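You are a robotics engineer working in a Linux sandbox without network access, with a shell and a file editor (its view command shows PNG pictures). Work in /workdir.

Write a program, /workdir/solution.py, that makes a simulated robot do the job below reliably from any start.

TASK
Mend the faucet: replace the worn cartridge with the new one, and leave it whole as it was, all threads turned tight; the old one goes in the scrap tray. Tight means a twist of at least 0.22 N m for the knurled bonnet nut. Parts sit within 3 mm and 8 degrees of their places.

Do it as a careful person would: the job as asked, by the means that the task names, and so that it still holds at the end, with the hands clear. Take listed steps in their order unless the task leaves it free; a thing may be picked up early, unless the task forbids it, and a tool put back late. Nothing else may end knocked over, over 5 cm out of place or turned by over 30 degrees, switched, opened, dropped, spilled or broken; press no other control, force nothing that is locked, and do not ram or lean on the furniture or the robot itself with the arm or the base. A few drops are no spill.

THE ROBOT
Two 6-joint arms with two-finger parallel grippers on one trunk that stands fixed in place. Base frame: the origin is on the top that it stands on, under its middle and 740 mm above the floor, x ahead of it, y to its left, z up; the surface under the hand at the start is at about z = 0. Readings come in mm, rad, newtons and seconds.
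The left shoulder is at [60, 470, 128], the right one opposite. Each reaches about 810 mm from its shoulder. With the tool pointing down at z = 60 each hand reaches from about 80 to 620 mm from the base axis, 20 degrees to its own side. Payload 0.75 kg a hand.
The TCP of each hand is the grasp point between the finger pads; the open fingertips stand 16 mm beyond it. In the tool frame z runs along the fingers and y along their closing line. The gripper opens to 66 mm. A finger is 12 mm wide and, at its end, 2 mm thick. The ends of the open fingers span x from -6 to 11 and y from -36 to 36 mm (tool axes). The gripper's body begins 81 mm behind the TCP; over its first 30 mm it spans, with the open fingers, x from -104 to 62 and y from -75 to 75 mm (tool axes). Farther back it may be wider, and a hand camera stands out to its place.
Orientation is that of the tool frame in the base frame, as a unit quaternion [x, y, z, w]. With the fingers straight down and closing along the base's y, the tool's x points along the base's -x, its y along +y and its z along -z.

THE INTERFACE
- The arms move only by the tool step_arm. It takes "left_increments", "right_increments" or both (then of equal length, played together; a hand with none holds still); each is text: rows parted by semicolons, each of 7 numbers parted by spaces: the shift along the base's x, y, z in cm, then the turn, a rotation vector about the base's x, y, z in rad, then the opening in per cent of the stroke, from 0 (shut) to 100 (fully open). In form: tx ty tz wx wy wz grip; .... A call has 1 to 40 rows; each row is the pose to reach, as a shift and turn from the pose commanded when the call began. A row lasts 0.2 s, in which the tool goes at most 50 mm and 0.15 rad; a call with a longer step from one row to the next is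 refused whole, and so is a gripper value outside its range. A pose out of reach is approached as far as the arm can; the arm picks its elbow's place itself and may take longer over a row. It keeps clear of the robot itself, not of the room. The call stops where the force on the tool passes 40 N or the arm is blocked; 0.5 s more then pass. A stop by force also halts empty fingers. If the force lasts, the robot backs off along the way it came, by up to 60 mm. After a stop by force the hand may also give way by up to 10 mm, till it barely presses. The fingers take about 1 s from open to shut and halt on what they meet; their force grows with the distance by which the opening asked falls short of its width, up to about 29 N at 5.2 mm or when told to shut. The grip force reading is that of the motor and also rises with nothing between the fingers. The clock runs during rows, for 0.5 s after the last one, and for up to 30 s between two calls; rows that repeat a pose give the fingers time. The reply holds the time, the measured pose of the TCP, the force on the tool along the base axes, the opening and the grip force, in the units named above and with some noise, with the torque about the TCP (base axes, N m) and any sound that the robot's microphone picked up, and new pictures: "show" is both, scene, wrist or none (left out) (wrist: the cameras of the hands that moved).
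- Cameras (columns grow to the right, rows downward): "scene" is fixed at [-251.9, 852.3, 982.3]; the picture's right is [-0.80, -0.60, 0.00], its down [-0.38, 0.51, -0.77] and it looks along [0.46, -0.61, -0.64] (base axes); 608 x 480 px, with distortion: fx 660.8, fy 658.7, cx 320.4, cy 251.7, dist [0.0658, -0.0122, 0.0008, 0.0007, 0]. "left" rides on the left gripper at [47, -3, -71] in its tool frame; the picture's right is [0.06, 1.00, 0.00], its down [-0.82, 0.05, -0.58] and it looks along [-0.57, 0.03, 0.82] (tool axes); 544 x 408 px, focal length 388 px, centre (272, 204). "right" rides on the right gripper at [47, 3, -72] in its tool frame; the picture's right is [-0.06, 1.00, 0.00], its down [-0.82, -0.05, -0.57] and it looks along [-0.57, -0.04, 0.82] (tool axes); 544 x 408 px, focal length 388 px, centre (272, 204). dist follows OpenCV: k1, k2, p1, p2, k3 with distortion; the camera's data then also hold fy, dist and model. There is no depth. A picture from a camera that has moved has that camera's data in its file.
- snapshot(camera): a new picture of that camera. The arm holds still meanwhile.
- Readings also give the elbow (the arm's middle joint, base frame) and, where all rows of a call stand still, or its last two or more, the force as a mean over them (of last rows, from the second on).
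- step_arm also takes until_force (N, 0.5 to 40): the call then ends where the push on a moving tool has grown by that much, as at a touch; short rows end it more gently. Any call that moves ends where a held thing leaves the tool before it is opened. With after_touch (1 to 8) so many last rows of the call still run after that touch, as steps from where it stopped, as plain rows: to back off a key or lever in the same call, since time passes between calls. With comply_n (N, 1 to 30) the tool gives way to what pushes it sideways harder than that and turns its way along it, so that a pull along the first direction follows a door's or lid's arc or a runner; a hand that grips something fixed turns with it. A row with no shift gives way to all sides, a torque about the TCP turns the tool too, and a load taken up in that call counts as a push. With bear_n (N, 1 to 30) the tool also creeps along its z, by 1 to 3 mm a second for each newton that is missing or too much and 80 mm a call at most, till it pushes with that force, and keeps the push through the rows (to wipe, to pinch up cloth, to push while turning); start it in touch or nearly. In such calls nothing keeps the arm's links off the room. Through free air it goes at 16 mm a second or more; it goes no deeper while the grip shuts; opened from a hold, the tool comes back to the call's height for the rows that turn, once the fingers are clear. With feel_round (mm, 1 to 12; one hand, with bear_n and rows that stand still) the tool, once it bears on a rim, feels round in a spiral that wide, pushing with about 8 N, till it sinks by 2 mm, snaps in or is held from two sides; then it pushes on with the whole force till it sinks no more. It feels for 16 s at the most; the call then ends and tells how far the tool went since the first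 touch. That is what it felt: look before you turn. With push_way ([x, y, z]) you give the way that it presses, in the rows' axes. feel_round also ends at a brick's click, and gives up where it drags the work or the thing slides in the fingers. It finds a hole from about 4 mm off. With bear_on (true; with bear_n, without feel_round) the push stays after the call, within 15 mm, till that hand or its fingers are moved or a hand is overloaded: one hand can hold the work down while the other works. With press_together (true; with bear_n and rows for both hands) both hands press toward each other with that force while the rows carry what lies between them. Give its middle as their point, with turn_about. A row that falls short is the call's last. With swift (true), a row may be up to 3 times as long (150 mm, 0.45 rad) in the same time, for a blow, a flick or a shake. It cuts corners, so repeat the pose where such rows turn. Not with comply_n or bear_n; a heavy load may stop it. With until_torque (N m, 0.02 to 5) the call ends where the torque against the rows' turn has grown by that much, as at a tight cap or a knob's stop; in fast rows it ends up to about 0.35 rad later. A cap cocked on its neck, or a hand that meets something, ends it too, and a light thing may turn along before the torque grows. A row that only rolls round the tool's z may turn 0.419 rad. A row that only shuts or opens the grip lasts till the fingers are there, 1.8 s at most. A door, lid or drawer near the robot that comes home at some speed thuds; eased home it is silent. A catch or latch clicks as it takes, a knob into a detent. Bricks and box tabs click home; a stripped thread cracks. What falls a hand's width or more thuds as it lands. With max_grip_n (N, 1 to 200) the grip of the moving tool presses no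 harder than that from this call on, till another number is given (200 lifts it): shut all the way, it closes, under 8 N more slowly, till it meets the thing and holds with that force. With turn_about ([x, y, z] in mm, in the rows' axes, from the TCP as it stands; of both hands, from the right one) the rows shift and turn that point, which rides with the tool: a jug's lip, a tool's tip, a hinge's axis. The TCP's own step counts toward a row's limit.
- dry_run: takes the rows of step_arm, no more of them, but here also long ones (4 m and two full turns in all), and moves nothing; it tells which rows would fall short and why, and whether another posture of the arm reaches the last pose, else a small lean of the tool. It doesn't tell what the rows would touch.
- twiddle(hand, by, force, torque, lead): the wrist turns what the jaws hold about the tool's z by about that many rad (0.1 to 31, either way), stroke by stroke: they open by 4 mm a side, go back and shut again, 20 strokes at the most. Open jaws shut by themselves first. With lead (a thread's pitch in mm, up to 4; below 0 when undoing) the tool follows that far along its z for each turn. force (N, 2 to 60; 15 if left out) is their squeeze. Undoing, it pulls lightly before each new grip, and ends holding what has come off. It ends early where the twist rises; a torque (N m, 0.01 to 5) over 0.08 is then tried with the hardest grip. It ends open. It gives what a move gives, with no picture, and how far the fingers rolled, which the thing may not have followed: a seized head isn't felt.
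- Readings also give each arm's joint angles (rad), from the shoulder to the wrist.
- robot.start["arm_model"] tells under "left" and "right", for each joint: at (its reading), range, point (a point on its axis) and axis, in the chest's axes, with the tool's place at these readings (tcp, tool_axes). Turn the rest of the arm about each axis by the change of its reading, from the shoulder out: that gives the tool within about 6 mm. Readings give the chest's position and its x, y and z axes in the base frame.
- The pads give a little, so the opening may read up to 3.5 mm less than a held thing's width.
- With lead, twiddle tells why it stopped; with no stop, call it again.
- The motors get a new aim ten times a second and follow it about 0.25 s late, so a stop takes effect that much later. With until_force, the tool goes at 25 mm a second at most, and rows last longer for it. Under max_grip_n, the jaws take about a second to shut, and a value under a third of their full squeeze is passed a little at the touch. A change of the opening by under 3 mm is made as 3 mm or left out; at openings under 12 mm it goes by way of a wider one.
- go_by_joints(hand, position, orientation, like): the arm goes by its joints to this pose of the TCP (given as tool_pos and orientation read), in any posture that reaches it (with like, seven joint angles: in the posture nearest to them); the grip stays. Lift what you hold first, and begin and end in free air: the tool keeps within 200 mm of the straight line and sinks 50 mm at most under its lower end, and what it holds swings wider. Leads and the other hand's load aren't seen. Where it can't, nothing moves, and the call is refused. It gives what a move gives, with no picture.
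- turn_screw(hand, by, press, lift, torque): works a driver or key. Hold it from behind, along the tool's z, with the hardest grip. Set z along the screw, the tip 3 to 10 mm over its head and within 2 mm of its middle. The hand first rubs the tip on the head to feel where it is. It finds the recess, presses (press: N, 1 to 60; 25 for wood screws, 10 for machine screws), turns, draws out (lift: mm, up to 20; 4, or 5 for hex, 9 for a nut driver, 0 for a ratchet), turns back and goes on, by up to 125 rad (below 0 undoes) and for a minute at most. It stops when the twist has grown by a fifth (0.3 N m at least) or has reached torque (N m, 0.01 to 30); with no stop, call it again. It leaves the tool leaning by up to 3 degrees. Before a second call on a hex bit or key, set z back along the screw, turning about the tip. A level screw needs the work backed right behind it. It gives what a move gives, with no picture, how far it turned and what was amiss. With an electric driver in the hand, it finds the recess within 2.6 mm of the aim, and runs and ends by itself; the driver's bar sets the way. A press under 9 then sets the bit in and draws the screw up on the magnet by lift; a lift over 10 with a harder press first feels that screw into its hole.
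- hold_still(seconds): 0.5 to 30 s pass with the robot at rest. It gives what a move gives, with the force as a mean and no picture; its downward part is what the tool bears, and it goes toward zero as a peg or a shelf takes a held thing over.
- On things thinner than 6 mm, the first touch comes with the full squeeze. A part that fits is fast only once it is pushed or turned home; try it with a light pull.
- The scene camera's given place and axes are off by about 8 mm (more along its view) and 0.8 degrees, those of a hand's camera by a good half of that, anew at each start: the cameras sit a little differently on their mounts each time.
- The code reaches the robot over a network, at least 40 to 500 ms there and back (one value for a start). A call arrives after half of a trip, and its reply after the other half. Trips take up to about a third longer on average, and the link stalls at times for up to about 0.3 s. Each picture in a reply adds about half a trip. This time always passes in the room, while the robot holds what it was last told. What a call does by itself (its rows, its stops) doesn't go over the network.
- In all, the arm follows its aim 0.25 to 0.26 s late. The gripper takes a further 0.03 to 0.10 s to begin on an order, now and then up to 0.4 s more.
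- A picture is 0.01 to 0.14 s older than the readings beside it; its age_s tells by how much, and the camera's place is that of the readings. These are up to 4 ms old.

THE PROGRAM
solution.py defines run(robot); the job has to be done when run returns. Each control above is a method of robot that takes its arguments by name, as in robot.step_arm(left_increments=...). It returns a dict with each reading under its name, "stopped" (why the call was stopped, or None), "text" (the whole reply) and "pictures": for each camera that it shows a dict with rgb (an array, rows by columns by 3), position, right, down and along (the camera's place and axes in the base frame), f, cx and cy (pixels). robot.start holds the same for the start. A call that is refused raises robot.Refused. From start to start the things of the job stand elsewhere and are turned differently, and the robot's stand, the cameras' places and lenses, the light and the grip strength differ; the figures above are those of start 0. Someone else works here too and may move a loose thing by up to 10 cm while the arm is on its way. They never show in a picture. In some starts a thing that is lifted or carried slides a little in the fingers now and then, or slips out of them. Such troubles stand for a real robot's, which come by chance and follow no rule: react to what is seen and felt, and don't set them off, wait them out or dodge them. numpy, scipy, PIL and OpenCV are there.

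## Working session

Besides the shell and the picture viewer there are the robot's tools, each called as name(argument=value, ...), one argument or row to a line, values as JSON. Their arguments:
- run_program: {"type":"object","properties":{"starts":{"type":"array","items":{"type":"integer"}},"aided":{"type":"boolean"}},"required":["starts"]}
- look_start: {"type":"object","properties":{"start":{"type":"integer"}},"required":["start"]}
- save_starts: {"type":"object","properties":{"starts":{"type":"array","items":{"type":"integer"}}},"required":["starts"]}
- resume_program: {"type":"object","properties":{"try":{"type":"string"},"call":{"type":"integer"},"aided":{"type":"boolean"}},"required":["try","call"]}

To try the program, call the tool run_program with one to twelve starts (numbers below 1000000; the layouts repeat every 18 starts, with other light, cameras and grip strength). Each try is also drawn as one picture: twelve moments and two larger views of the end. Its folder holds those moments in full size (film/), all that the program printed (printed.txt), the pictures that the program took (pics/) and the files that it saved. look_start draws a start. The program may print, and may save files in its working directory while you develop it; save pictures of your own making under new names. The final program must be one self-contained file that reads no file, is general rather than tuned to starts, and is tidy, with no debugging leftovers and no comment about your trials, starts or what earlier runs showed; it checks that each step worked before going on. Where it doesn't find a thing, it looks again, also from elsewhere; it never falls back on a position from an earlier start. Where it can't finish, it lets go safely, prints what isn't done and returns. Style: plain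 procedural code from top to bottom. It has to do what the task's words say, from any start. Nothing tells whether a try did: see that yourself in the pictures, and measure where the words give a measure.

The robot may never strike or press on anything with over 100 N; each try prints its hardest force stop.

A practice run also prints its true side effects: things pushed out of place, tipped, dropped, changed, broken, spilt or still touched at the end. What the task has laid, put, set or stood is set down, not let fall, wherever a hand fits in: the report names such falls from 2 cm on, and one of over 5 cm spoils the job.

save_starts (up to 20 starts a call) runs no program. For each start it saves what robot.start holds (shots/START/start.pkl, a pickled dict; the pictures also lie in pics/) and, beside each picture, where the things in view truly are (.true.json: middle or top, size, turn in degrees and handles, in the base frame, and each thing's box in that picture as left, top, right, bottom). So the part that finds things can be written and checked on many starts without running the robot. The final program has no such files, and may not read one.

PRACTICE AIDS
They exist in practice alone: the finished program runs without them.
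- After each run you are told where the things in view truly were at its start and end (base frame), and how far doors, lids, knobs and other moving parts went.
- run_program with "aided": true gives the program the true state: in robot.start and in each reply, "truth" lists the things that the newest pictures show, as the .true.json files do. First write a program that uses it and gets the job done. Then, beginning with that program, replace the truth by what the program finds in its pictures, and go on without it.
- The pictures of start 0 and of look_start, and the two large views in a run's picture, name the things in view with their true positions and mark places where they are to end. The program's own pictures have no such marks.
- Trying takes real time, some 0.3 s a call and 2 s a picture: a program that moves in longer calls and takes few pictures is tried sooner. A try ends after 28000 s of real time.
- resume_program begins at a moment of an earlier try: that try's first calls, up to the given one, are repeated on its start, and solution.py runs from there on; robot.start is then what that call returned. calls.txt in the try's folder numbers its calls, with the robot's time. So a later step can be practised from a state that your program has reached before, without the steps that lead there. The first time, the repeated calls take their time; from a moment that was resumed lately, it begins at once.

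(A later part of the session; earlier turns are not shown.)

run_program(
  starts=[11,12,13,14,15,16],
  aided=true,
)

```text
start 11: the program crashed; ended at 199 s after 121 calls; force stops 0; side effects: none; picture: runs/032_start11/film.png
truly, at the start (base frame, mm): faucet middle [250.0, 95.0, 59.0], turned -85.0 degrees; new cartridge middle [253.0, 263.0, 37.0], turned 162.0 degrees; chrome dome cap middle [285.0, 98.0, 121.0], turned -85.0 degrees; chrome lever handle middle [247.0, 95.0, 150.0], turned -85.0 degrees; scrap tray top [219.0, -240.0, 4.0], turned -110.0 degrees; faucet leaflet middle [482.0, 181.0, 133.0], turned -92.0 degrees; white parts tray middle [257.0, 298.0, 8.0], turned -80.0 degrees; orange crew t-shirt middle [457.0, -417.0, 44.0], its own corners (two of the hem, then the upper outer ends) [[363.0, -425.0, 3.0], [467.0, -399.0, 2.0], [376.0, -546.0, 12.0], [388.0, -358.0, 1.0]], the middle of its top edge [567.0, -449.0, 5.0], 12% lying open; scrap tray middle [219.0, -240.0, 15.0], turned -110.0 degrees
truly, at the end (base frame, mm): faucet middle [250.0, 95.0, 59.0], turned -85.0 degrees; new cartridge middle [253.0, 263.0, 37.0], turned 162.0 degrees; chrome dome cap middle [285.0, 99.0, 121.0], turned -85.0 degrees; chrome lever handle middle [244.0, 95.0, 132.0], turned -84.0 degrees; faucet leaflet middle [482.0, 181.0, 133.0], turned -92.0 degrees; white parts tray middle [257.0, 298.0, 8.0], turned -80.0 degrees; orange crew t-shirt middle [457.0, -417.0, 44.0], its own corners (two of the hem, then the upper outer ends) [[363.0, -425.0, 3.0], [467.0, -399.0, 2.0], [376.0, -546.0, 12.0], [388.0, -358.0, 1.0]], the middle of its top edge [567.0, -449.0, 5.0], 12% lying open; scrap tray middle [219.0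, -240.0, 15.0], turned -110.0 degrees
#92 DROP lever from 177 aside 0 rel [ -5. -44. 131.] tilt 39 z [84.0, 180.0] yaw -84.0 looks 21 26 30
#121 the faucet was not found
Traceback (most recent call last):
  File "solution.py", line 1836, in run
    remove(hand, part)
    ~~~~~~^^^^^^^^^^^^
  File "solution.py", line 1552, in remove
    take_off(hand, part)
    ~~~~~~~~^^^^^^^^^^^^
  File "solution.py", line 1398, in take_off
    faucet = locate_faucet(hand, yaw, tilt)
  File "solution.py", line 982, in locate_faucet
    found = locate(hand, state["stage"], before, yaw, tilt)
  File "solution.py", line 1761, in wrapper
    result = inner(*a, **k)
  File "solution.py", line 977, in locate
    raise Setback(f"the {part['name']} was not found")
<run_path>.Setback: the faucet was not found

During handling of the above exception, another exception occurred:

Traceback (most recent call last):
  File "solution.py", line 1843, in run
    except Trouble as e: print(e)
                         ~~~~~^^^
  File "solution.py", line 1737, in print
    builtins.print(f'#{NCALL[0]}', text); out(text)
                                          ~~~^^^^^^
  File "solution.py", line 1720, in out
    TRACE.write('** ' + text + '\n'); TRACE.flush()
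                ~~~~~~^~~~~~
TypeError: can only concatenate str (not "Setback") to str

start 12: the program crashed; ended at 385 s after 222 calls; force stops 0; side effects: none; picture: runs/032_start12/film.png
truly, at the start (base frame, mm): faucet middle [207.0, 32.0, 59.0], turned -113.0 degrees; new cartridge middle [288.0, 355.0, 37.0], turned 48.0 degrees; chrome dome cap middle [239.0, 18.0, 121.0], turned -113.0 degrees; chrome lever handle middle [205.0, 33.0, 150.0], turned -113.0 degrees; scrap tray top [234.0, -245.0, 4.0], turned -85.0 degrees; faucet leaflet middle [509.0, 223.0, 133.0], turned -85.0 degrees; white parts tray middle [257.0, 336.0, 8.0], turned -58.0 degrees; scrap tray middle [234.0, -245.0, 15.0], turned -85.0 degrees
truly, at the end (base frame, mm): faucet middle [207.0, 33.0, 59.0], turned -113.0 degrees; new cartridge middle [288.0, 355.0, 37.0], turned 48.0 degrees; knurled bonnet nut middle [240.0, 19.0, 117.0], turned -113.0 degrees; chrome dome cap middle [226.0, 15.0, 137.0], turned -108.0 degrees; chrome lever handle middle [190.0, 162.0, 13.0], turned 97.0 degrees; worn cartridge middle [238.0, 19.0, 118.0], turned -113.0 degrees; scrap tray top [234.0, -245.0, 4.0], turned -85.0 degrees; scrap tray middle [234.0, -245.0, 15.0], turned -85.0 degrees; orange crew t-shirt middle [507.0, -418.0, 44.0], its own corners (two of the hem, then the upper outer ends) [[413.0, -425.0, 3.0], [517.0, -399.0, 2.0], [426.0, -546.0, 12.0], [438.0, -358.0, 1.0]], the middle of its top edge [617.0, -449.0, 5.0], 12% lying open; faucet leaflet middle [509.0, 223.0, 133.0], turned -85.0 degrees; white parts tray middle [257.0, 336.0, 8.0], turned -58.0 degrees
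#94 DROP lever from 189 aside 0 rel [-118. -104.   13.] tilt 180 z [0.0, 26.0] yaw 97.0 looks 22 27 31
#149 DROP dome cap from 179 aside 0 rel [ -9.   2. 128.] tilt 9 z [110.0, 149.0] yaw -113.0 looks 33 38 42
#202 DROP dome cap from 175 aside 22 rel [  1.  -9. 136.] tilt 41 z [103.0, 171.0] yaw -108.0 looks 44 49 53
#222 the faucet was not found
Traceback (most recent call last):
  File "solution.py", line 1836, in run
    remove(hand, part)
    ~~~~~~^^^^^^^^^^^^
  File "solution.py", line 1552, in remove
    take_off(hand, part)
    ~~~~~~~~^^^^^^^^^^^^
  File "solution.py", line 1398, in take_off
    faucet = locate_faucet(hand, yaw, tilt)
  File "solution.py", line 982, in locate_faucet
    found = locate(hand, state["stage"], before, yaw, tilt)
  File "solution.py", line 1761, in wrapper
    result = inner(*a, **k)
  File "solution.py", line 977, in locate
    raise Setback(f"the {part['name']} was not found")
<run_path>.Setback: the faucet was not found

During handling of the above exception, another exception occurred:

Traceback (most recent call last):
  File "solution.py", line 1843, in run
    except Trouble as e: print(e)
                         ~~~~~^^^
  File "solution.py", line 1737, in print
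    builtins.print(f'#{NCALL[0]}', text); out(text)
                                          ~~~^^^^^^
  File "solution.py", line 1720, in out
    TRACE.write('** ' + text + '\n'); TRACE.flush()
                ~~~~~~^~~~~~
TypeError: can only concatenate str (not "Setback") to str

start 13: the program crashed; ended at 356 s after 220 calls; force stops 0; side effects: none; picture: runs/032_start13/film.png
truly, at the start (base frame, mm): faucet middle [227.0, 40.0, 59.0], turned -82.0 degrees; new cartridge middle [305.0, 347.0, 37.0], turned -107.0 degrees; chrome dome cap middle [262.0, 45.0, 121.0], turned -82.0 degrees; chrome lever handle middle [224.0, 39.0, 150.0], turned -82.0 degrees; scrap tray top [291.0, -314.0, 4.0], turned -61.0 degrees; faucet leaflet middle [558.0, 208.0, 133.0], turned -83.0 degrees; white parts tray middle [334.0, 346.0, 8.0], turned -86.0 degrees; scrap tray middle [291.0, -314.0, 15.0], turned -61.0 degrees
truly, at the end (base frame, mm): faucet middle [227.0, 40.0, 59.0], turned -82.0 degrees; new cartridge middle [305.0, 347.0, 37.0], turned -107.0 degrees; knurled bonnet nut middle [262.0, 45.0, 117.0], turned -82.0 degrees; chrome dome cap middle [269.0, 57.0, 136.0], turned -79.0 degrees; chrome lever handle middle [158.0, 89.0, 52.0], turned 149.0 degrees; worn cartridge middle [261.0, 44.0, 118.0], turned -82.0 degrees; scrap tray top [291.0, -314.0, 4.0], turned -61.0 degrees; scrap tray middle [291.0, -314.0, 15.0], turned -61.0 degrees; white parts tray middle [334.0, 346.0, 8.0], turned -86.0 degrees; faucet leaflet middle [558.0, 208.0, 133.0], turned -83.0 degrees; orange crew t-shirt middle [557.0, -418.0, 44.0], its own corners (two of the hem, then the upper outer ends) [[463.0, -425.0, 3.0], [567.0,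 -399.0, 2.0], [476.0, -546.0, 12.0], [488.0, -358.0, 1.0]], the middle of its top edge [667.0, -449.0, 5.0], 12% lying open
#95 DROP lever from 171 aside 0 rel [ -59. -101.   51.] tilt 180 z [39.0, 65.0] yaw 149.0 looks 22 27 31
#148 DROP dome cap from 193 aside 0 rel [  0.  -5. 122.] tilt 0 z [108.0, 136.0] yaw -86.0 looks 33 38 42
#192 DROP dome cap from 170 aside 22 rel [-12.   4. 136.] tilt 41 z [103.0, 170.0] yaw -79.0 looks 44 49 53
#220 the faucet was not found
Traceback (most recent call last):
  File "solution.py", line 1836, in run
    remove(hand, part)
    ~~~~~~^^^^^^^^^^^^
  File "solution.py", line 1552, in remove
    take_off(hand, part)
    ~~~~~~~~^^^^^^^^^^^^
  File "solution.py", line 1398, in take_off
    faucet = locate_faucet(hand, yaw, tilt)
  File "solution.py", line 982, in locate_faucet
    found = locate(hand, state["stage"], before, yaw, tilt)
  File "solution.py", line 1761, in wrapper
    result = inner(*a, **k)
  File "solution.py", line 977, in locate
    raise Setback(f"the {part['name']} was not found")
<run_path>.Setback: the faucet was not found

During handling of the above exception, another exception occurred:

Traceback (most recent call last):
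  File "solution.py", line 1843, in run
    except Trouble as e: print(e)
                         ~~~~~^^^
  File "solution.py", line 1737, in print
    builtins.print(f'#{NCALL[0]}', text); out(text)
                                          ~~~^^^^^^
  File "solution.py", line 1720, in out
    TRACE.write('** ' + text + '\n'); TRACE.flush()
                ~~~~~~^~~~~~
TypeError: can only concatenate str (not "Setback") to str

start 14: the program crashed; ended at 190 s after 115 calls; force stops 0; side effects: wj lever is still touched; picture: runs/032_start14/film.png
truly, at the start (base frame, mm): faucet middle [211.0, 99.0, 59.0], turned -171.0 degrees; new cartridge middle [282.0, 340.0, 37.0], turned -104.0 degrees; chrome dome cap middle [217.0, 64.0, 121.0], turned -171.0 degrees; chrome lever handle middle [211.0, 101.0, 150.0], turned -171.0 degrees; faucet leaflet middle [519.0, 259.0, 133.0], turned -91.0 degrees; white parts tray middle [285.0, 377.0, 8.0], turned -85.0 degrees; orange crew t-shirt middle [507.0, -367.0, 44.0], its own corners (two of the hem, then the upper outer ends) [[413.0, -375.0, 3.0], [517.0, -349.0, 2.0], [426.0, -496.0, 12.0], [438.0, -308.0, 1.0]], the middle of its top edge [617.0, -399.0, 5.0], 12% lying open; scrap tray middle [317.0, -237.0, 15.0], turned -79.0 degrees
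truly, at the end (base frame, mm): faucet middle [211.0, 99.0, 59.0], turned -171.0 degrees; new cartridge middle [282.0, 340.0, 37.0], turned -104.0 degrees; chrome dome cap middle [217.0, 64.0, 121.0], turned -171.0 degrees; chrome lever handle middle [211.0, 101.0, 150.0], turned -171.0 degrees; scrap tray top [317.0, -237.0, 4.0], turned -79.0 degrees; scrap tray middle [317.0, -237.0, 15.0], turned -79.0 degrees; white parts tray middle [285.0, 377.0, 8.0], turned -85.0 degrees; faucet leaflet middle [519.0, 259.0, 133.0], turned -91.0 degrees
#115 the right hand missed the faucet's slab
Traceback (most recent call last):
  File "solution.py", line 1836, in run
    remove(hand, part)
    ~~~~~~^^^^^^^^^^^^
  File "solution.py", line 1552, in remove
    take_off(hand, part)
    ~~~~~~~~^^^^^^^^^^^^
  File "solution.py", line 1400, in take_off
    draw_out(hand)
    ~~~~~~~~^^^^^^
  File "solution.py", line 1381, in draw_out
    hold_down(other(hand))
    ~~~~~~~~~^^^^^^^^^^^^^
  File "solution.py", line 1761, in wrapper
    result = inner(*a, **k)
  File "solution.py", line 1350, in hold_down
    raise Setback(f"the {helper} hand missed the faucet's slab")
<run_path>.Setback: the right hand missed the faucet's slab

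During handling of the above exception, another exception occurred:

Traceback (most recent call last):
  File "solution.py", line 1843, in run
    except Trouble as e: print(e)
                         ~~~~~^^^
  File "solution.py", line 1737, in print
    builtins.print(f'#{NCALL[0]}', text); out(text)
                                          ~~~^^^^^^
  File "solution.py", line 1720, in out
    TRACE.write('** ' + text + '\n'); TRACE.flush()
                ~~~~~~^~~~~~
TypeError: can only concatenate str (not "Setback") to str

start 15: the program ran to its end; ended at 805 s after 444 calls; force stops 0; side effects: none; picture: runs/032_start15/film.png
truly, at the start (base frame, mm): faucet middle [268.0, -67.0, 59.0], turned -83.0 degrees; new cartridge middle [298.0, 273.0, 37.0], turned -77.0 degrees; chrome dome cap middle [303.0, -63.0, 121.0], turned -83.0 degrees; chrome lever handle middle [265.0, -67.0, 150.0], turned -83.0 degrees; scrap tray top [301.0, -315.0, 4.0], turned -66.0 degrees; scrap tray middle [301.0, -315.0, 15.0], turned -66.0 degrees; white parts tray middle [301.0, 241.0, 8.0], turned -86.0 degrees; faucet leaflet middle [524.0, 181.0, 133.0], turned -86.0 degrees; orange crew t-shirt middle [507.0, -468.0, 44.0], its own corners (two of the hem, then the upper outer ends) [[413.0, -475.0, 3.0], [517.0, -449.0, 2.0], [426.0, -596.0, 12.0], [438.0, -408.0, 1.0]], the middle of its top edge [617.0, -499.0, 5.0], 12% lying open
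truly, at the end (base frame, mm): faucet middle [268.0, -69.0, 59.0], turned -84.0 degrees; new cartridge middle [339.0, 293.0, 23.0], turned -22.0 degrees; knurled bonnet nut middle [400.0, 18.0, 8.0], turned -60.0 degrees; chrome dome cap middle [407.0, -34.0, 14.0], turned 164.0 degrees; chrome lever handle middle [154.0, -154.0, 17.0], turned 149.0 degrees; worn cartridge middle [292.0, -78.0, 134.0], turned -55.0 degrees; scrap tray top [301.0, -315.0, 4.0], turned -66.0 degrees; white parts tray middle [303.0, 243.0, 8.0], turned -87.0 degrees; faucet leaflet middle [525.0, 181.0, 133.0], turned -86.0 degrees; scrap tray middle [301.0, -315.0, 15.0], turned -66.0 degrees; orange crew t-shirt middle [507.0, -468.0, 44.0], its own corners (two of the hem, then the upper outer ends) [[413.0, -475.0, 3.0], [517.0, -449.0, 2.0], [426.0, -596.0, 12.0], [438.0, -408.0, 1.0]], the middle of its top edge [617.0, -499.0, 5.0], 12% lying open
#96 DROP lever from 191 aside 0 rel [  69. -169.   16.] tilt 90 z [-13.0, 47.0] yaw 149.0 looks 22 27 31
#147 DROP dome cap from 174 aside 0 rel [ -4. -10. 128.] tilt 9 z [110.0, 148.0] yaw -83.0 looks 33 38 42
#198 DROP dome cap from 193 aside 22 rel [-21.  98.  13.] tilt 0 z [0.0, 28.0] yaw 163.0 looks 44 49 53
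#269 DROP bonnet nut from 190 aside 0 rel [ -3.  -9. 129.] tilt 15 z [115.0, 145.0] yaw -7.0 looks 55 60 64
#321 DROP bonnet nut from 178 aside 22 rel [-73.  96.   7.] tilt 180 z [0.0, 16.0] yaw -60.0 looks 66 71 75
#395 DROP worn cartridge from 142 aside 0 rel [ 10. -23. 133.] tilt 71 z [99.0, 169.0] yaw -55.0 looks 77 82 86
#443 DROP new cartridge from 67 aside 0 rel [-349.   72.   22.] tilt 89 z [-3.0, 49.0] yaw -22.0 looks 90 95 99

start 16: the program crashed; ended at 215 s after 116 calls; force stops 0; side effects: none; picture: runs/032_start16/film.png
truly, at the start (base frame, mm): faucet middle [311.0, 21.0, 59.0], turned -146.0 degrees; new cartridge middle [383.0, 331.0, 37.0], turned -173.0 degrees; chrome dome cap middle [331.0, -8.0, 121.0], turned -146.0 degrees; chrome lever handle middle [310.0, 23.0, 150.0], turned -146.0 degrees; scrap tray top [319.0, -254.0, 4.0], turned -58.0 degrees; white parts tray middle [351.0, 303.0, 8.0], turned -104.0 degrees; scrap tray middle [319.0, -254.0, 15.0], turned -58.0 degrees; faucet leaflet middle [613.0, 205.0, 133.0], turned -87.0 degrees
truly, at the end (base frame, mm): faucet middle [311.0, 21.0, 59.0], turned -146.0 degrees; new cartridge middle [383.0, 331.0, 37.0], turned -173.0 degrees; chrome dome cap middle [331.0, -8.0, 121.0], turned -146.0 degrees; chrome lever handle middle [333.0, 31.0, 135.0], turned 174.0 degrees; worn cartridge middle [330.0, -7.0, 118.0], turned -146.0 degrees; scrap tray top [319.0, -254.0, 4.0], turned -58.0 degrees; scrap tray middle [319.0, -254.0, 15.0], turned -58.0 degrees; white parts tray middle [351.0, 303.0, 8.0], turned -104.0 degrees; faucet leaflet middle [613.0, 205.0, 133.0], turned -87.0 degrees
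#91 DROP lever from 166 aside 0 rel [ -3. -38. 140.] tilt 24 z [104.0, 177.0] yaw -150.0 looks 22 27 31
#116 the right hand did not get hold of the lever
Traceback (most recent call last):
  File "solution.py", line 1836, in run
    remove(hand, part)
    ~~~~~~^^^^^^^^^^^^
  File "solution.py", line 1552, in remove
    take_off(hand, part)
    ~~~~~~~~^^^^^^^^^^^^
  File "solution.py", line 1399, in take_off
    grasp(hand, part, raised(faucet, part["seat"]), yaw, tilt)
    ~~~~~^^^^^^^^^^^^^^^^^^^^^^^^^^^^^^^^^^^^^^^^^^^^^^^^^^^^^
  File "solution.py", line 1160, in grasp
    shut_on(hand, part)
    ~~~~~~~^^^^^^^^^^^^
  File "solution.py", line 1146, in shut_on
    raise Setback(f"the {hand} hand did not get hold of the {part['name']}")
<run_path>.Setback: the right hand did not get hold of the lever

During handling of the above exception, another exception occurred:

Traceback (most recent call last):
  File "solution.py", line 1843, in run
    except Trouble as e: print(e)
                         ~~~~~^^^
  File "solution.py", line 1737, in print
    builtins.print(f'#{NCALL[0]}', text); out(text)
                                          ~~~^^^^^^
  File "solution.py", line 1720, in out
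    TRACE.write('** ' + text + '\n'); TRACE.flush()
                ~~~~~~^~~~~~
TypeError: can only concatenate str (not "Setback") to str
```

```bash
cd /workdir && wc -l src/*.py dev/dbg.py && cat src/a_base.py src/b_vision.py
```

```text
  370 src/a_base.py
  270 src/b_vision.py
  142 src/c_parts.py
  133 src/d_calib.py
  170 src/e_find.py
  361 src/f_handle.py
  252 src/g_job.py
  100 dev/dbg.py
 1798 total
"""Replace the worn cartridge of a single-lever faucet.

Both hands first calibrate themselves on the faucet with their own cameras. The nearer hand
takes off lever, dome cap and bonnet nut and stands them on the bench. The right hand sets the
worn cartridge in the scrap tray and the left hand fits the new one. The nearer hand then
screws the nut tight and presses cap and lever home.

Lengths are in mm, angles in degrees (joints in rad), poses are 4 x 4 matrices. A part's frame
has its origin in the middle of its underside, z up, and -y toward spout, key or lever arm.
"""
from contextlib import suppress
from itertools import product

import cv2
import numpy as np
from scipy.ndimage import gaussian_filter1d
from scipy.optimize import least_squares
from scipy.spatial.transform import Rotation

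HANDS = ("left", "right")
SIDE = {"left": 1, "right": -1}
FULL_OPENING = 66.0
FINGERTIP = 16.0        # the fingertips lie this far beyond the TCP
WRIST = 200.0           # the wrist lies this far behind it
REACH = 586.0           # how far the wrist may be from the shoulder with the elbow still bent
PAD_MIDDLE = 2.0        # and the middle of the pads this far along the tool's x

# The arm's errors: six joint offsets and the wrist's sag (degrees), a height offset (mm),
# then the shift (mm) and turn (degrees) of the camera on its mount.
ERROR_SPREAD = np.array([0.7, 0.7, 1.5, 3, 3, 3, 0.5, 4, 5, 5, 6, 0.5, 0.5, 0.5])

state = {}


class Trouble(Exception):
    """A step that cannot be done."""


class Setback(Trouble):
    """A step that went amiss and is worth another try."""


# ---------------------------------------------------------------- poses

def pose(position=(0, 0, 0), turn=(0, 0, 0)):
    """A pose from a position and a rotation vector."""
    result = np.eye(4)
    result[:3, :3] = cv2.Rodrigues(np.radians(np.array(turn, float)))[0]
    result[:3, 3] = position
    return result


def inverse(frame):
    return np.linalg.inv(frame)


def carry(frame, points):
    return np.asarray(points, float) @ frame[:3, :3].T + frame[:3, 3]


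def turn_of(frame):
    return Rotation.from_matrix(frame[:3, :3]).as_rotvec(degrees=True)


def wrap(angle):
    return (angle + 180) % 360 - 180


def heading(frame):
    """How far a frame's y axis is turned from the base's y, seen from above."""
    return np.degrees(np.arctan2(-frame[0, 1], frame[1, 1]))


def slant(frame):
    """The angle between a frame's z axis and the plumb line."""
    return np.degrees(np.arccos(min(1.0, abs(frame[2, 2]))))


def lean_of(tool):
    """The level rotation vector that takes a tool from straight down to where it points."""
    axis = np.cross((0, 0, -1), tool[:3, 2])
    return axis * np.degrees(np.arccos(np.clip(-tool[2, 2], -1, 1))) / max(np.linalg.norm(axis), 1e-9)


def standing(x, y, z=0.0, yaw=0.0):
    return pose((x, y, z), (0, 0, yaw))


def raised(frame, height):
    return pose((0, 0, height)) @ frame


def pointing(position, yaw, tilt=0.0):
    """A tool pose with level closing line, the fingers tilted from straight down toward yaw."""
    return pose(position, (0, 0, yaw)) @ pose(turn=(0, 180 - tilt, 0))


# ---------------------------------------------------------------- the arms

def other(hand):
    return HANDS[hand == "left"]


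def note(reply):
    state["reading"] = reply
    snap, pop = [reply["text"].rfind(sound) for sound in ("snap", "pop")]
    if snap != pop:
        state["snapped"] = snap > pop
    return reply


def read(hand, name):
    return np.array(state["reading"][f"{hand}_{name}"], float)


def push_force(hand):
    return read(hand, "wrist_force")[2]


def read_joints(hand):
    return read(hand, "joint angles")[state[hand]["moving"]]


def read_tool(hand):
    tool = pose(read(hand, "tool_pos"))
    tool[:3, :3] = Rotation.from_quat(read(hand, "orientation")).as_matrix()
    return tool


def set_up(robot):
    state.clear()
    state.update(robot=robot, reading=robot.start, snapped=False)
    chest = np.array(robot.start["chest position"], float)
    for hand in HANDS:
        model = robot.start["arm_model"][hand]
        lengths = np.linalg.norm(model["axis"], axis=1)
        moving = lengths > 0.5
        tool = pose(chest + model["tcp"])
        tool[:3, :3] = Rotation.from_matrix(np.transpose(model["tool_axes"])).as_matrix()
        state[hand] = {
            "moving": moving,
            "at": np.array(model["at"])[moving],
            "range": np.array(model["range"])[moving],
            "points": np.array(model["point"])[moving] + chest,
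            "axes": np.array(model["axis"])[moving] / lengths[moving, None],
            "tool": tool,
            "errors": np.zeros(len(ERROR_SPREAD)),
            "opening": FULL_OPENING,
            "holding": None,
            "strain": np.zeros(6),
            "parked": False,
        }
        state[hand]["mount"] = inverse(read_tool(hand)) @ given_camera(robot.start["pictures"][hand])


def forward(hand, joints):
    """The tool's pose at these joint angles, and a point and direction of each joint's axis."""
    arm = state[hand]
    rotation, shift = np.eye(3), np.zeros(3)
    points, axes = np.empty((6, 3)), np.empty((6, 3))
    for k, angle in enumerate(joints - arm["at"]):
        points[k] = rotation @ arm["points"][k] + shift
        axes[k] = rotation @ arm["axes"][k]
        rotation = rotation @ cv2.Rodrigues(arm["axes"][k] * angle)[0]
        shift = points[k] - rotation @ arm["points"][k]
    moved = np.eye(4)
    moved[:3, :3], moved[:3, 3] = rotation, shift
    return moved @ arm["tool"], points, axes


def joint_offsets(tool, axes, errors):
    """True joint angles less those read; the wrist also gives way to the hand's weight."""
    offsets = errors[:6].copy()
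    offsets[3:5] += errors[6] * (axes[3:5] @ (-tool[1, 2], tool[0, 2], 0))
    return np.radians(offsets)


def corrected(hand, tool, joints, errors):
    """Where a tool truly is that is read at this pose."""
    nominal, _, axes = forward(hand, joints)
    true = forward(hand, joints + joint_offsets(nominal, axes, errors))[0]
    return raised(true @ inverse(nominal) @ tool, errors[7])


def tool_now(hand):
    return corrected(hand, read_tool(hand), read_joints(hand), state[hand]["errors"])


def solve_joints(hand, goal, joints):
    """The joint readings near the given ones that bring the true tool to goal, and the miss."""
    errors = state[hand]["errors"]
    goal = raised(goal, -errors[7])
    for _ in range(25):
        nominal, _, axes = forward(hand, joints)
        tool, points, axes = forward(hand, joints + joint_offsets(nominal, axes, errors))
        turn = cv2.Rodrigues(goal[:3, :3] @ tool[:3, :3].T)[0].ravel()
        miss = np.r_[goal[:3, 3] - tool[:3, 3], 200 * turn]
        if np.abs(miss).max() < 0.02:
            break
        jacobian = np.vstack([np.cross(axes, tool[:3, 3] - points).T, 200 * axes.T])
        step = np.linalg.solve(jacobian.T @ jacobian + 9 * np.eye(6), jacobian.T @ miss)
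        joints = joints + step * min(1.0, 0.3 / np.abs(step).max())
        joints[2] = max(joints[2], 0.25)
    return joints, np.linalg.norm(miss)


def leeway(hand, joints):
    """How far (rad) a posture is from the joints' ends, a stretched elbow and a straight wrist."""
    low, high = state[hand]["range"].T
    return min((joints - low).min(), (high - joints).min(), joints[2] - 0.38, joints[4] - 0.2)


def plan_line(hand, joints, start, goal, pace=35.0):
    """Postures along the straight line from start to goal, and the least leeway on it."""
    leans = [lean_of(frame) for frame in (start, goal)]
    yaws = [heading(pose(turn=-lean) @ frame) for lean, frame in zip(leans, (start, goal))]
    lean = leans[1] - leans[0]
    way = goal[:3, 3] - start[:3, 3]
    shortest = wrap(yaws[1] - yaws[0])
    plans = []
    for swing in (shortest, shortest - np.copysign(360, shortest)):
        count = int(max(np.linalg.norm(way) / pace, np.hypot(swing, np.linalg.norm(lean)) / 7)) + 1
        postures, least = [joints], np.inf
        for part in np.arange(1, count + 1) / count:
            point = pose(start[:3, 3] + way * part, leans[0] + lean * part)
            point = point @ pointing((0, 0, 0), yaws[0] + swing * part)
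            posture, miss = solve_joints(hand, point, postures[-1])
            postures.append(posture)
            least = min(least, leeway(hand, posture) - miss / 10)
        plans.append((postures[1:], least))
        low, high = state[hand]["range"][5]
        if low < postures[-1][5] < high:
            return plans[-1]
    return max(plans, key=lambda plan: plan[1])


def route_leeway(hand, goals):
    """The least leeway on the way from where the hand is through these poses."""
    joints, start, least = read_joints(hand), tool_now(hand), np.inf
    for goal in goals:
        postures, room = plan_line(hand, joints, start, goal, pace=80)
        joints, start, least = postures[-1], goal, min(least, room)
        if least < -0.3:
            break
    return least


def step(hand, rows, **options):
    """Play rows of shift (mm) and turn (degrees) with the hand's present opening."""
    grip = 100 * state[hand]["opening"] / FULL_OPENING
    lines = [np.r_[np.array(row[:3]) / 10, np.radians(row[3:]), grip] for row in rows]
    text = "; ".join(" ".join(f"{value:.4f}" for value in line) for line in lines)
    state[hand]["parked"] = False
    return note(state["robot"].step_arm(**{f"{hand}_increments": text}, **options))


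def glide(hand, row, rest=0):
    """Shift and turn by one row's worth, in as many rows as that takes."""
    count = int(max(np.linalg.norm(row[:3]) / 20, np.linalg.norm(row[3:]) / 5)) + 1
    return step(hand, [row * min((k + 1) / count, 1) for k in range(count + rest)])


def has_lost(hand):
    part = state[hand]["holding"]
    return part is not None and read(hand, "grip_width") < part["width"] - 6


def check_hold(hand):
    if has_lost(hand):
        raise Setback(f"the {state[hand]['holding']['name']} slipped out of the {hand} hand")


def move(hand, goal, pace=35.0, rest=1):
    """Move the true tool straight to goal, at most pace mm a row and gently with a part in hand."""
    start = tool_now(hand)
    pace = min(pace, 14) if state[hand]["holding"] else pace
    first = solve_joints(hand, start, read_joints(hand))[0]
    postures = [first] + plan_line(hand, first, start, goal, pace)[0]
    frames = [forward(hand, first)[0]]
    for before, after in zip(postures, postures[1:]):
        end = forward(hand, after)[0]
        count = int(max(np.linalg.norm((end - frames[-1])[:3, 3]) / 44,
                        np.linalg.norm(turn_of(end @ inverse(frames[-1]))) / 7.5)) + 1
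        frames += [forward(hand, before + (after - before) * (k + 1) / count)[0] for k in range(count)]
    for begin in range(0, len(frames) - 1, 22):
        origin = frames[begin]
        rows = [np.r_[frame[:3, 3] - origin[:3, 3], turn_of(frame @ inverse(origin))]
                for frame in frames[begin + 1:begin + 23]]
        if begin + 23 >= len(frames):
            rows += rows[-1:] * rest
        stopped = step(hand, rows)["stopped"]
        check_hold(hand)
        if stopped:
            raise Setback(f"the {hand} hand was stopped on its way ({stopped})")


def roll(hand, angle, rise=0.0, pace=8.0, **options):
    """Turn the last joint alone, anticlockwise seen from above, and lift the hand meanwhile."""
    count = int(abs(angle) / pace) + 1
    whole = np.r_[0, 0, rise, -read_tool(hand)[:3, 2] * angle]
    return step(hand, [whole * (k + 1) / count for k in range(count)], **options)


def gap_to(hand, goal):
    """The shift and the turn from the true tool to goal."""
    tool = tool_now(hand)
    return goal[:3, 3] - tool[:3, 3], turn_of(goal @ inverse(tool))


def nudge(hand, goal, point=(0, 0, 0), gain=0.8):
    """Swing the wrist, which hardly sticks, so that a point in the hand comes over its place."""
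    tool = tool_now(hand)
    wrist, here = carry(tool, (0, 0, -WRIST)), carry(tool, point)
    miss = (carry(goal, point) - here) * (gain, gain, 0)
    swing = np.degrees(np.cross((0, 0, 1), miss) / (here - wrist)[2])
    turn = swing + tool[:3, 2] * ((gain * gap_to(hand, goal)[1] - swing) @ tool[:3, 2])
    glide(hand, np.r_[np.cross(np.radians(turn), tool[:3, 3] - wrist), turn])


def settle(hand, goal, within=0.7, point=(0, 0, 0), tries=10):
    """Work off what the joints' friction leaves of the way to goal; returns the sideways miss."""
    for attempt in range(tries + 1):
        shift, turn = gap_to(hand, goal)
        shift[2] *= push_force(hand) < 9
        miss = np.linalg.norm((carry(goal, point) - carry(tool_now(hand), point))[:2])
        at_wrist = shift + np.cross(np.radians(turn), goal[:3, 2] * -WRIST)
        rough = np.linalg.norm(at_wrist[:2]) > 4 or abs(shift[2]) > 2
        if attempt == tries or miss < within and not rough and abs(turn[2]) < 1.5:
            return miss
        if rough and attempt < tries - 3:
            glide(hand, np.r_[shift, turn] * 0.8)
        else:
            nudge(hand, goal, point)


def set_grip(hand, opening):
    """Open or shut the fingers and wait till they have come to rest."""
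    state[hand]["opening"] = opening
    for rows in (3, 2, 2, 2):
        before = read(hand, "grip_width")
        step(hand, [np.zeros(6)] * rows)
        width = read(hand, "grip_width")
        if abs(width - opening) < 1 or abs(width - before) < 0.4:
            break


def shoulder(hand):
    return state[hand]["points"][1]


def bearing(hand, point):
    """The direction and distance from a hand's shoulder to a point, seen from above."""
    x, y = np.array(point[:2]) - shoulder(hand)[:2]
    return np.degrees(np.arctan2(y, x)), np.hypot(x, y)


def stretch(hand, tool):
    return np.linalg.norm(carry(tool, (0, 0, -WRIST)) - shoulder(hand))


def within_reach(hand, tool, reach=REACH):
    """The pose with the fingers leant outward as far as the arm needs to get there."""
    outward = np.radians(bearing(hand, tool[:2, 3])[0])
    for lean in range(60):
        leant = pose(tool[:3, 3], (lean * np.sin(outward), -lean * np.cos(outward), 0)) @ pose(-tool[:3, 3]) @ tool
        if stretch(hand, leant) <= reach:
            break
    return leant


# ---------------------------------------------------------------- pictures

ANY, WARMER, COOLER, DARKER = range(4)      # how the inside of an outline differs from the outside


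def given_camera(picture):
    camera = pose(picture["position"])
    axes = np.column_stack([picture["right"], picture["down"], picture["along"]])
    camera[:3, :3] = Rotation.from_matrix(axes).as_matrix()
    return camera


def look(hand):
    """A picture of the resting hand's camera, with the readings that go with it."""
    picture = step(hand, [np.zeros(6)] * 2, show="wrist")["pictures"][hand]
    return {
        "hand": hand,
        "rgb": cv2.GaussianBlur(picture["rgb"].astype(np.float32), (0, 0), 0.8),
        "f": picture["f"],
        "centre": np.array([picture["cx"], picture["cy"]]),
        "tool": read_tool(hand),
        "joints": read_joints(hand),
        "width": float(read(hand, "grip_width")),
        "given": given_camera(picture),
    }


def mount(hand, errors=None):
    """The camera's pose in the tool's frame."""
    errors = state[hand]["errors"] if errors is None else errors
    return state[hand]["mount"] @ pose(errors[8:11], errors[11:14])


def tool_of(view, errors=None):
    errors = state[view["hand"]]["errors"] if errors is None else errors
    return corrected(view["hand"], view["tool"], view["joints"], errors)


def camera_of(view, errors=None):
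    return tool_of(view, errors) @ mount(view["hand"], errors)


def project(view, in_camera, points):
    points = carry(in_camera, points)
    return view["centre"] + view["f"] * points[..., :2] / np.maximum(points[..., 2:], 1.0)


def on_level(view, pixels, height):
    """Where the lines of sight through these pixels meet a level plane."""
    camera = camera_of(view)
    flat = (np.atleast_2d(pixels) - view["centre"]) / view["f"]
    rays = np.c_[flat, np.ones(len(flat))] @ camera[:3, :3].T
    return camera[:3, 3] + rays * (height - camera[2, 3]) / np.minimum(rays[:, 2:], -0.02)


def sample(image, pixels, outside=0):
    pixels = pixels.astype(np.float32)
    return cv2.remap(image, pixels[..., 0], pixels[..., 1], cv2.INTER_LINEAR,
                     borderMode=cv2.BORDER_CONSTANT, borderValue=outside)


def warmth(rgb):
    return np.log((rgb[..., 0] + 8) / (rgb[..., 2] + 8))


def redness(rgb):
    red, green, blue = np.moveaxis(rgb, -1, 0)
    return np.minimum(red - 2 * green + blue, red - blue) / (red + 25)


def blueness(rgb):
    red, green, blue = np.moveaxis(rgb, -1, 0)
    return (blue - (red + green) / 2) / (blue + 25)


def patches(score, level, smallest=5):
    """The patches where score passes level: rows of column, row and area."""
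    count, _, stats, middles = cv2.connectedComponentsWithStats((score > level).astype(np.uint8))
    found = np.c_[middles, stats[:, cv2.CC_STAT_AREA]][1:count]
    return found[found[:, 2] >= smallest]


def find_dot(view, colour, pixel, radius, reach):
    """The middle of a dot of this colour and about this radius (pixels) near a pixel, or None."""
    span = int(reach + 2 * radius + 4)
    grid = np.stack(np.meshgrid(*[np.arange(-span, span + 1)] * 2), -1) + np.round(pixel)
    score = colour(sample(view["rgb"], grid))
    smooth = cv2.blur(score, (int(radius) // 2 * 2 + 1,) * 2)
    smooth[np.linalg.norm(grid - pixel, axis=-1) > reach + radius] = -1
    peak = np.unravel_index(smooth.argmax(), smooth.shape)
    if smooth[peak] < 0.12:
        return None
    ground = max(np.median(score[np.linalg.norm(grid - grid[peak], axis=-1) < 2.2 * radius + 2]), 0)
    labels = cv2.connectedComponents((score > (smooth[peak] + ground) / 2).astype(np.uint8))[1]
    dot = labels == labels[peak]
    if labels[peak] == 0 or not 0.3 < dot.sum() / (np.pi * radius ** 2) < 1.7:
        return None
    return grid[dot].mean(0)


# ---------------------------------------------------------------- outlines
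# An outline is an array with a row for each sample: a point, a second point a little farther
# along the edge (so that the inside lies to the left as the camera sees it) and the contrast.

def segment(start, end, contrast, count):
    start, end = np.array(start, float), np.array(end, float)
    points = start + (end - start) * ((np.arange(count) + 1) / (count + 1))[:, None]
    return np.c_[points, points + (end - start) / 100, np.full(count, contrast)]


def arc(radius, height, contrast, middle=0.0, span=360.0, count=48):
    angles = np.radians(middle + span * ((np.arange(count) + 0.5) / count - 0.5))
    ends = [np.c_[radius * np.cos(a), radius * np.sin(a), np.full(count, height)]
            for a in (angles, angles + 0.01)]
    return np.c_[ends[0], ends[1], np.full(count, contrast)]


def unhidden(outline, eye, posts):
    """The samples that no post (radius, bottom, top) on the part's axis hides from the eye."""
    points = outline[:, :3]
    rays = eye - points
    keep = np.ones(len(points), bool)
    for radius, bottom, top in posts:
        first, last = [np.clip((z - points[:, 2]) / rays[:, 2], 0, 1) for z in (bottom, top)]
        nearest = -(points[:, :2] * rays[:, :2]).sum(1) / (rays[:, :2] ** 2).sum(1)
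        passing = points[:, :2] + rays[:, :2] * np.clip(nearest, first, last)[:, None]
        keep &= (np.linalg.norm(passing, axis=1) > radius) | (last <= first)
    return outline[keep]


def finger_outline(width):
    pieces = []
    for side in (-1, 1):
        y = side * width / 2
        corners = [(-10.7, y, -30), (-2.6, y, FINGERTIP), (7.5, y, FINGERTIP),
                   (7.5, y + side * 1.1, FINGERTIP), (12, y + side * 19.3, -15)][::-side]
        counts = [24, 6, 0, 20][::-side]
        pieces += [segment(a, b, DARKER, n) for a, b, n in zip(corners, corners[1:], counts) if n]
    return np.vstack(pieces)


def open_area(view):
    """Which pixels are free of the fingers and the picture's rim."""
    if "open" not in view:
        area = np.zeros(view["rgb"].shape[:2], np.uint8)
        area[3:-3, 3:-3] = 1
        in_camera = inverse(mount(view["hand"]))
        for side in (-1, 1):
            y = side * view["width"] / 2
            corners = [(-15, y, -55), (-2.6, y, FINGERTIP), (7.5, y, FINGERTIP),
                       (15, y + side * 32, -36), (15, y + side * 60, -36), (0, y + side * 60, -60)]
            hull = cv2.convexHull(project(view, in_camera, corners).astype(np.int32))
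            cv2.fillConvexPoly(area, hull, 0)
            cv2.polylines(area, [hull], True, 0, 7)
        view["open"] = area
    return view["open"]


def find_edges(view, in_camera, outline, reach):
    """Search across each sample of an outline for its edge: model points, pixels and normals."""
    pixels = project(view, in_camera, outline[:, :3])
    along = project(view, in_camera, outline[:, 3:6]) - pixels
    normals = np.c_[-along[:, 1], along[:, 0]] / (np.linalg.norm(along, axis=1)[:, None] + 1e-9)
    offsets = np.arange(-reach - 4, reach + 4.1, 0.5)
    lines = pixels[:, None] + normals[:, None] * offsets[:, None]
    colours = sample(view["rgb"], lines)
    slope = np.linalg.norm(gaussian_filter1d(colours, 1.5, axis=1, order=1), axis=2)
    inner, outer = np.roll(colours, 6, 1), np.roll(colours, -6, 1)
    warmer = warmth(inner) - warmth(outer)
    darker = np.log((outer.sum(2) + 30) / (inner.sum(2) + 30))
    contrast = outline[:, 6:7].astype(int)
    fitting = np.choose(contrast, [np.ones_like(warmer), warmer / 0.5, -warmer / 0.3, darker])
    usable = (sample(open_area(view), lines) > 0) | (contrast == DARKER)
    usable &= (np.abs(offsets) <= reach) & (fitting > 0.4) & (colours.min(2) + colours.max(2) > 0)
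    usable &= (slope >= np.roll(slope, 1, 1)) & (slope > np.roll(slope, -1, 1)) & (slope > 1.0)
    nearness = 1 - 0.5 * (offsets / reach) ** 2
    score = np.where(usable, np.sqrt(slope) * np.minimum(fitting, 1) * nearness, 0)
    found = score.max(1) > 0
    rows, best = np.flatnonzero(found), score.argmax(1)[found]
    before, at, after = slope[rows, best - 1], slope[rows, best], slope[rows, best + 1]
    exact = offsets[best] + 0.25 * (before - after) / (before - 2 * at + after)
    return outline[found, :3], pixels[found] + normals[found] * exact[:, None], normals[found]


def find_dots(view, in_camera, dots, reach):
    """Those dots of a shape that show: their points on the shape and their pixels."""
    found = []
    for point, radius, colour in dots:
        size = view["f"] * radius / np.linalg.norm(carry(in_camera, point))
        pixel = find_dot(view, colour, project(view, in_camera, point), size, reach)
        if pixel is not None:
            found.append((point, pixel))
    return found


def measure(view, in_camera, shape, reach):
    """Find a shape's edges and dots: their points on the shape, their pixels and normals."""
    outline, dots = shape(inverse(in_camera)[:3, 3])
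    found = [find_edges(view, in_camera, outline, reach)]
    for point, pixel in find_dots(view, in_camera, dots, reach):
        found.append((np.tile(point, (8, 1)), np.tile(pixel, (8, 1)), np.tile(np.eye(2), (4, 1))))
    return [np.vstack(column) for column in zip(*found)]


def misfit(view, in_camera, measured):
    points, pixels, normals = measured
    return ((project(view, in_camera, points) - pixels) * normals).sum(1)


def fit(sights, frames, values, spread, reaches):
    """Adjust values till the shapes lie on their edges.

    sights are pairs of view and shape, frames(values) gives each shape's pose in its camera,
    spread is how far each value is expected to be from 0, reaches are the search widths of the
    rounds. Returns the values and, for each sight, how many samples agree with them.
    """
    def residuals(trial, measured, scale):
        pixels = np.concatenate([misfit(view, frame, found) for (view, _), frame, found
                                 in zip(sights, frames(trial), measured)]) / scale
        return np.r_[0.7 * np.sign(pixels) * np.sqrt(np.log1p(pixels ** 2)), trial / spread]

    for reach in reaches:
        measured = [measure(view, frame, shape, reach) for (view, shape), frame in zip(sights, frames(values))]
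        values = least_squares(residuals, values, args=(measured, max(0.7, reach / 5)),
                               x_scale=spread, max_nfev=12, ftol=1e-4).x
    agreeing = [int((np.abs(misfit(view, frame, found)) < 1.2).sum())
                for (view, _), frame, found in zip(sights, frames(values), measured)]
    return values, agreeing


def in_sight(view, in_camera, shape):
    """How many of a shape's samples lie in the open part of the picture."""
    outline, dots = shape(inverse(in_camera)[:3, 3])
    points = np.vstack([outline[:, :3]] + [[point] * 8 for point, _, _ in dots])
    return int(sample(open_area(view), project(view, in_camera, points)[None]).sum())


def fit_part(view, shape, guess, pivot, spread, reaches=(12, 6, 3)):
    """A part's pose from one picture, and what share of it agrees; spread is in pivot's frame."""
    def placed(values):
        return pivot @ pose(values[:3], values[3:]) @ inverse(pivot) @ guess

    from_base = inverse(camera_of(view))
    values, agreeing = fit([(view, shape)], lambda values: [from_base @ placed(values)],
                           np.zeros(6), np.array(spread, float), reaches)
    return placed(values), agreeing[0] / max(in_sight(view, from_base @ placed(values), shape), 50)


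def ring_places(view, rings, middle, span=130, count=4):
    """Where near middle an upright part with these level circles on it seems to stand."""
    steps = np.arange(-span - 26, span + 27)
    ground = np.stack(np.meshgrid(steps, steps, [0]), -1)[:, :, 0] + middle
    shades = np.log(view["rgb"] + 25)
    score = 0
    for radius, height in rings:
        pixels = project(view, inverse(camera_of(view)), ground + (0, 0, height))
        plan, seen = sample(shades, pixels), sample(open_area(view), pixels)
        slopes = [cv2.Sobel(plan, cv2.CV_32F, *order) * seen[..., None] for order in ((1, 0), (0, 1))]
        for angle in np.arange(24) * np.pi / 12:
            across = np.abs(slopes[0] * np.cos(angle) + slopes[1] * np.sin(angle)).max(2)
            along = np.abs(slopes[1] * np.cos(angle) - slopes[0] * np.sin(angle)).max(2)
            x, y = 26 + round(radius * np.cos(angle)), 26 + round(radius * np.sin(angle))
            edge = (across - along) / (across + along + 0.2)
            score = score + edge[y:y + 2 * span + 1, x:x + 2 * span + 1]
    score = cv2.GaussianBlur(score.astype(np.float32), (0, 0), 0.8)
    peaks = np.argwhere(score == cv2.dilate(score, np.ones((15, 15))))
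    peaks = peaks[np.argsort(-score[tuple(peaks.T)])[:count]]
    return [ground[row + 26, column + 26] for row, column in peaks]
```

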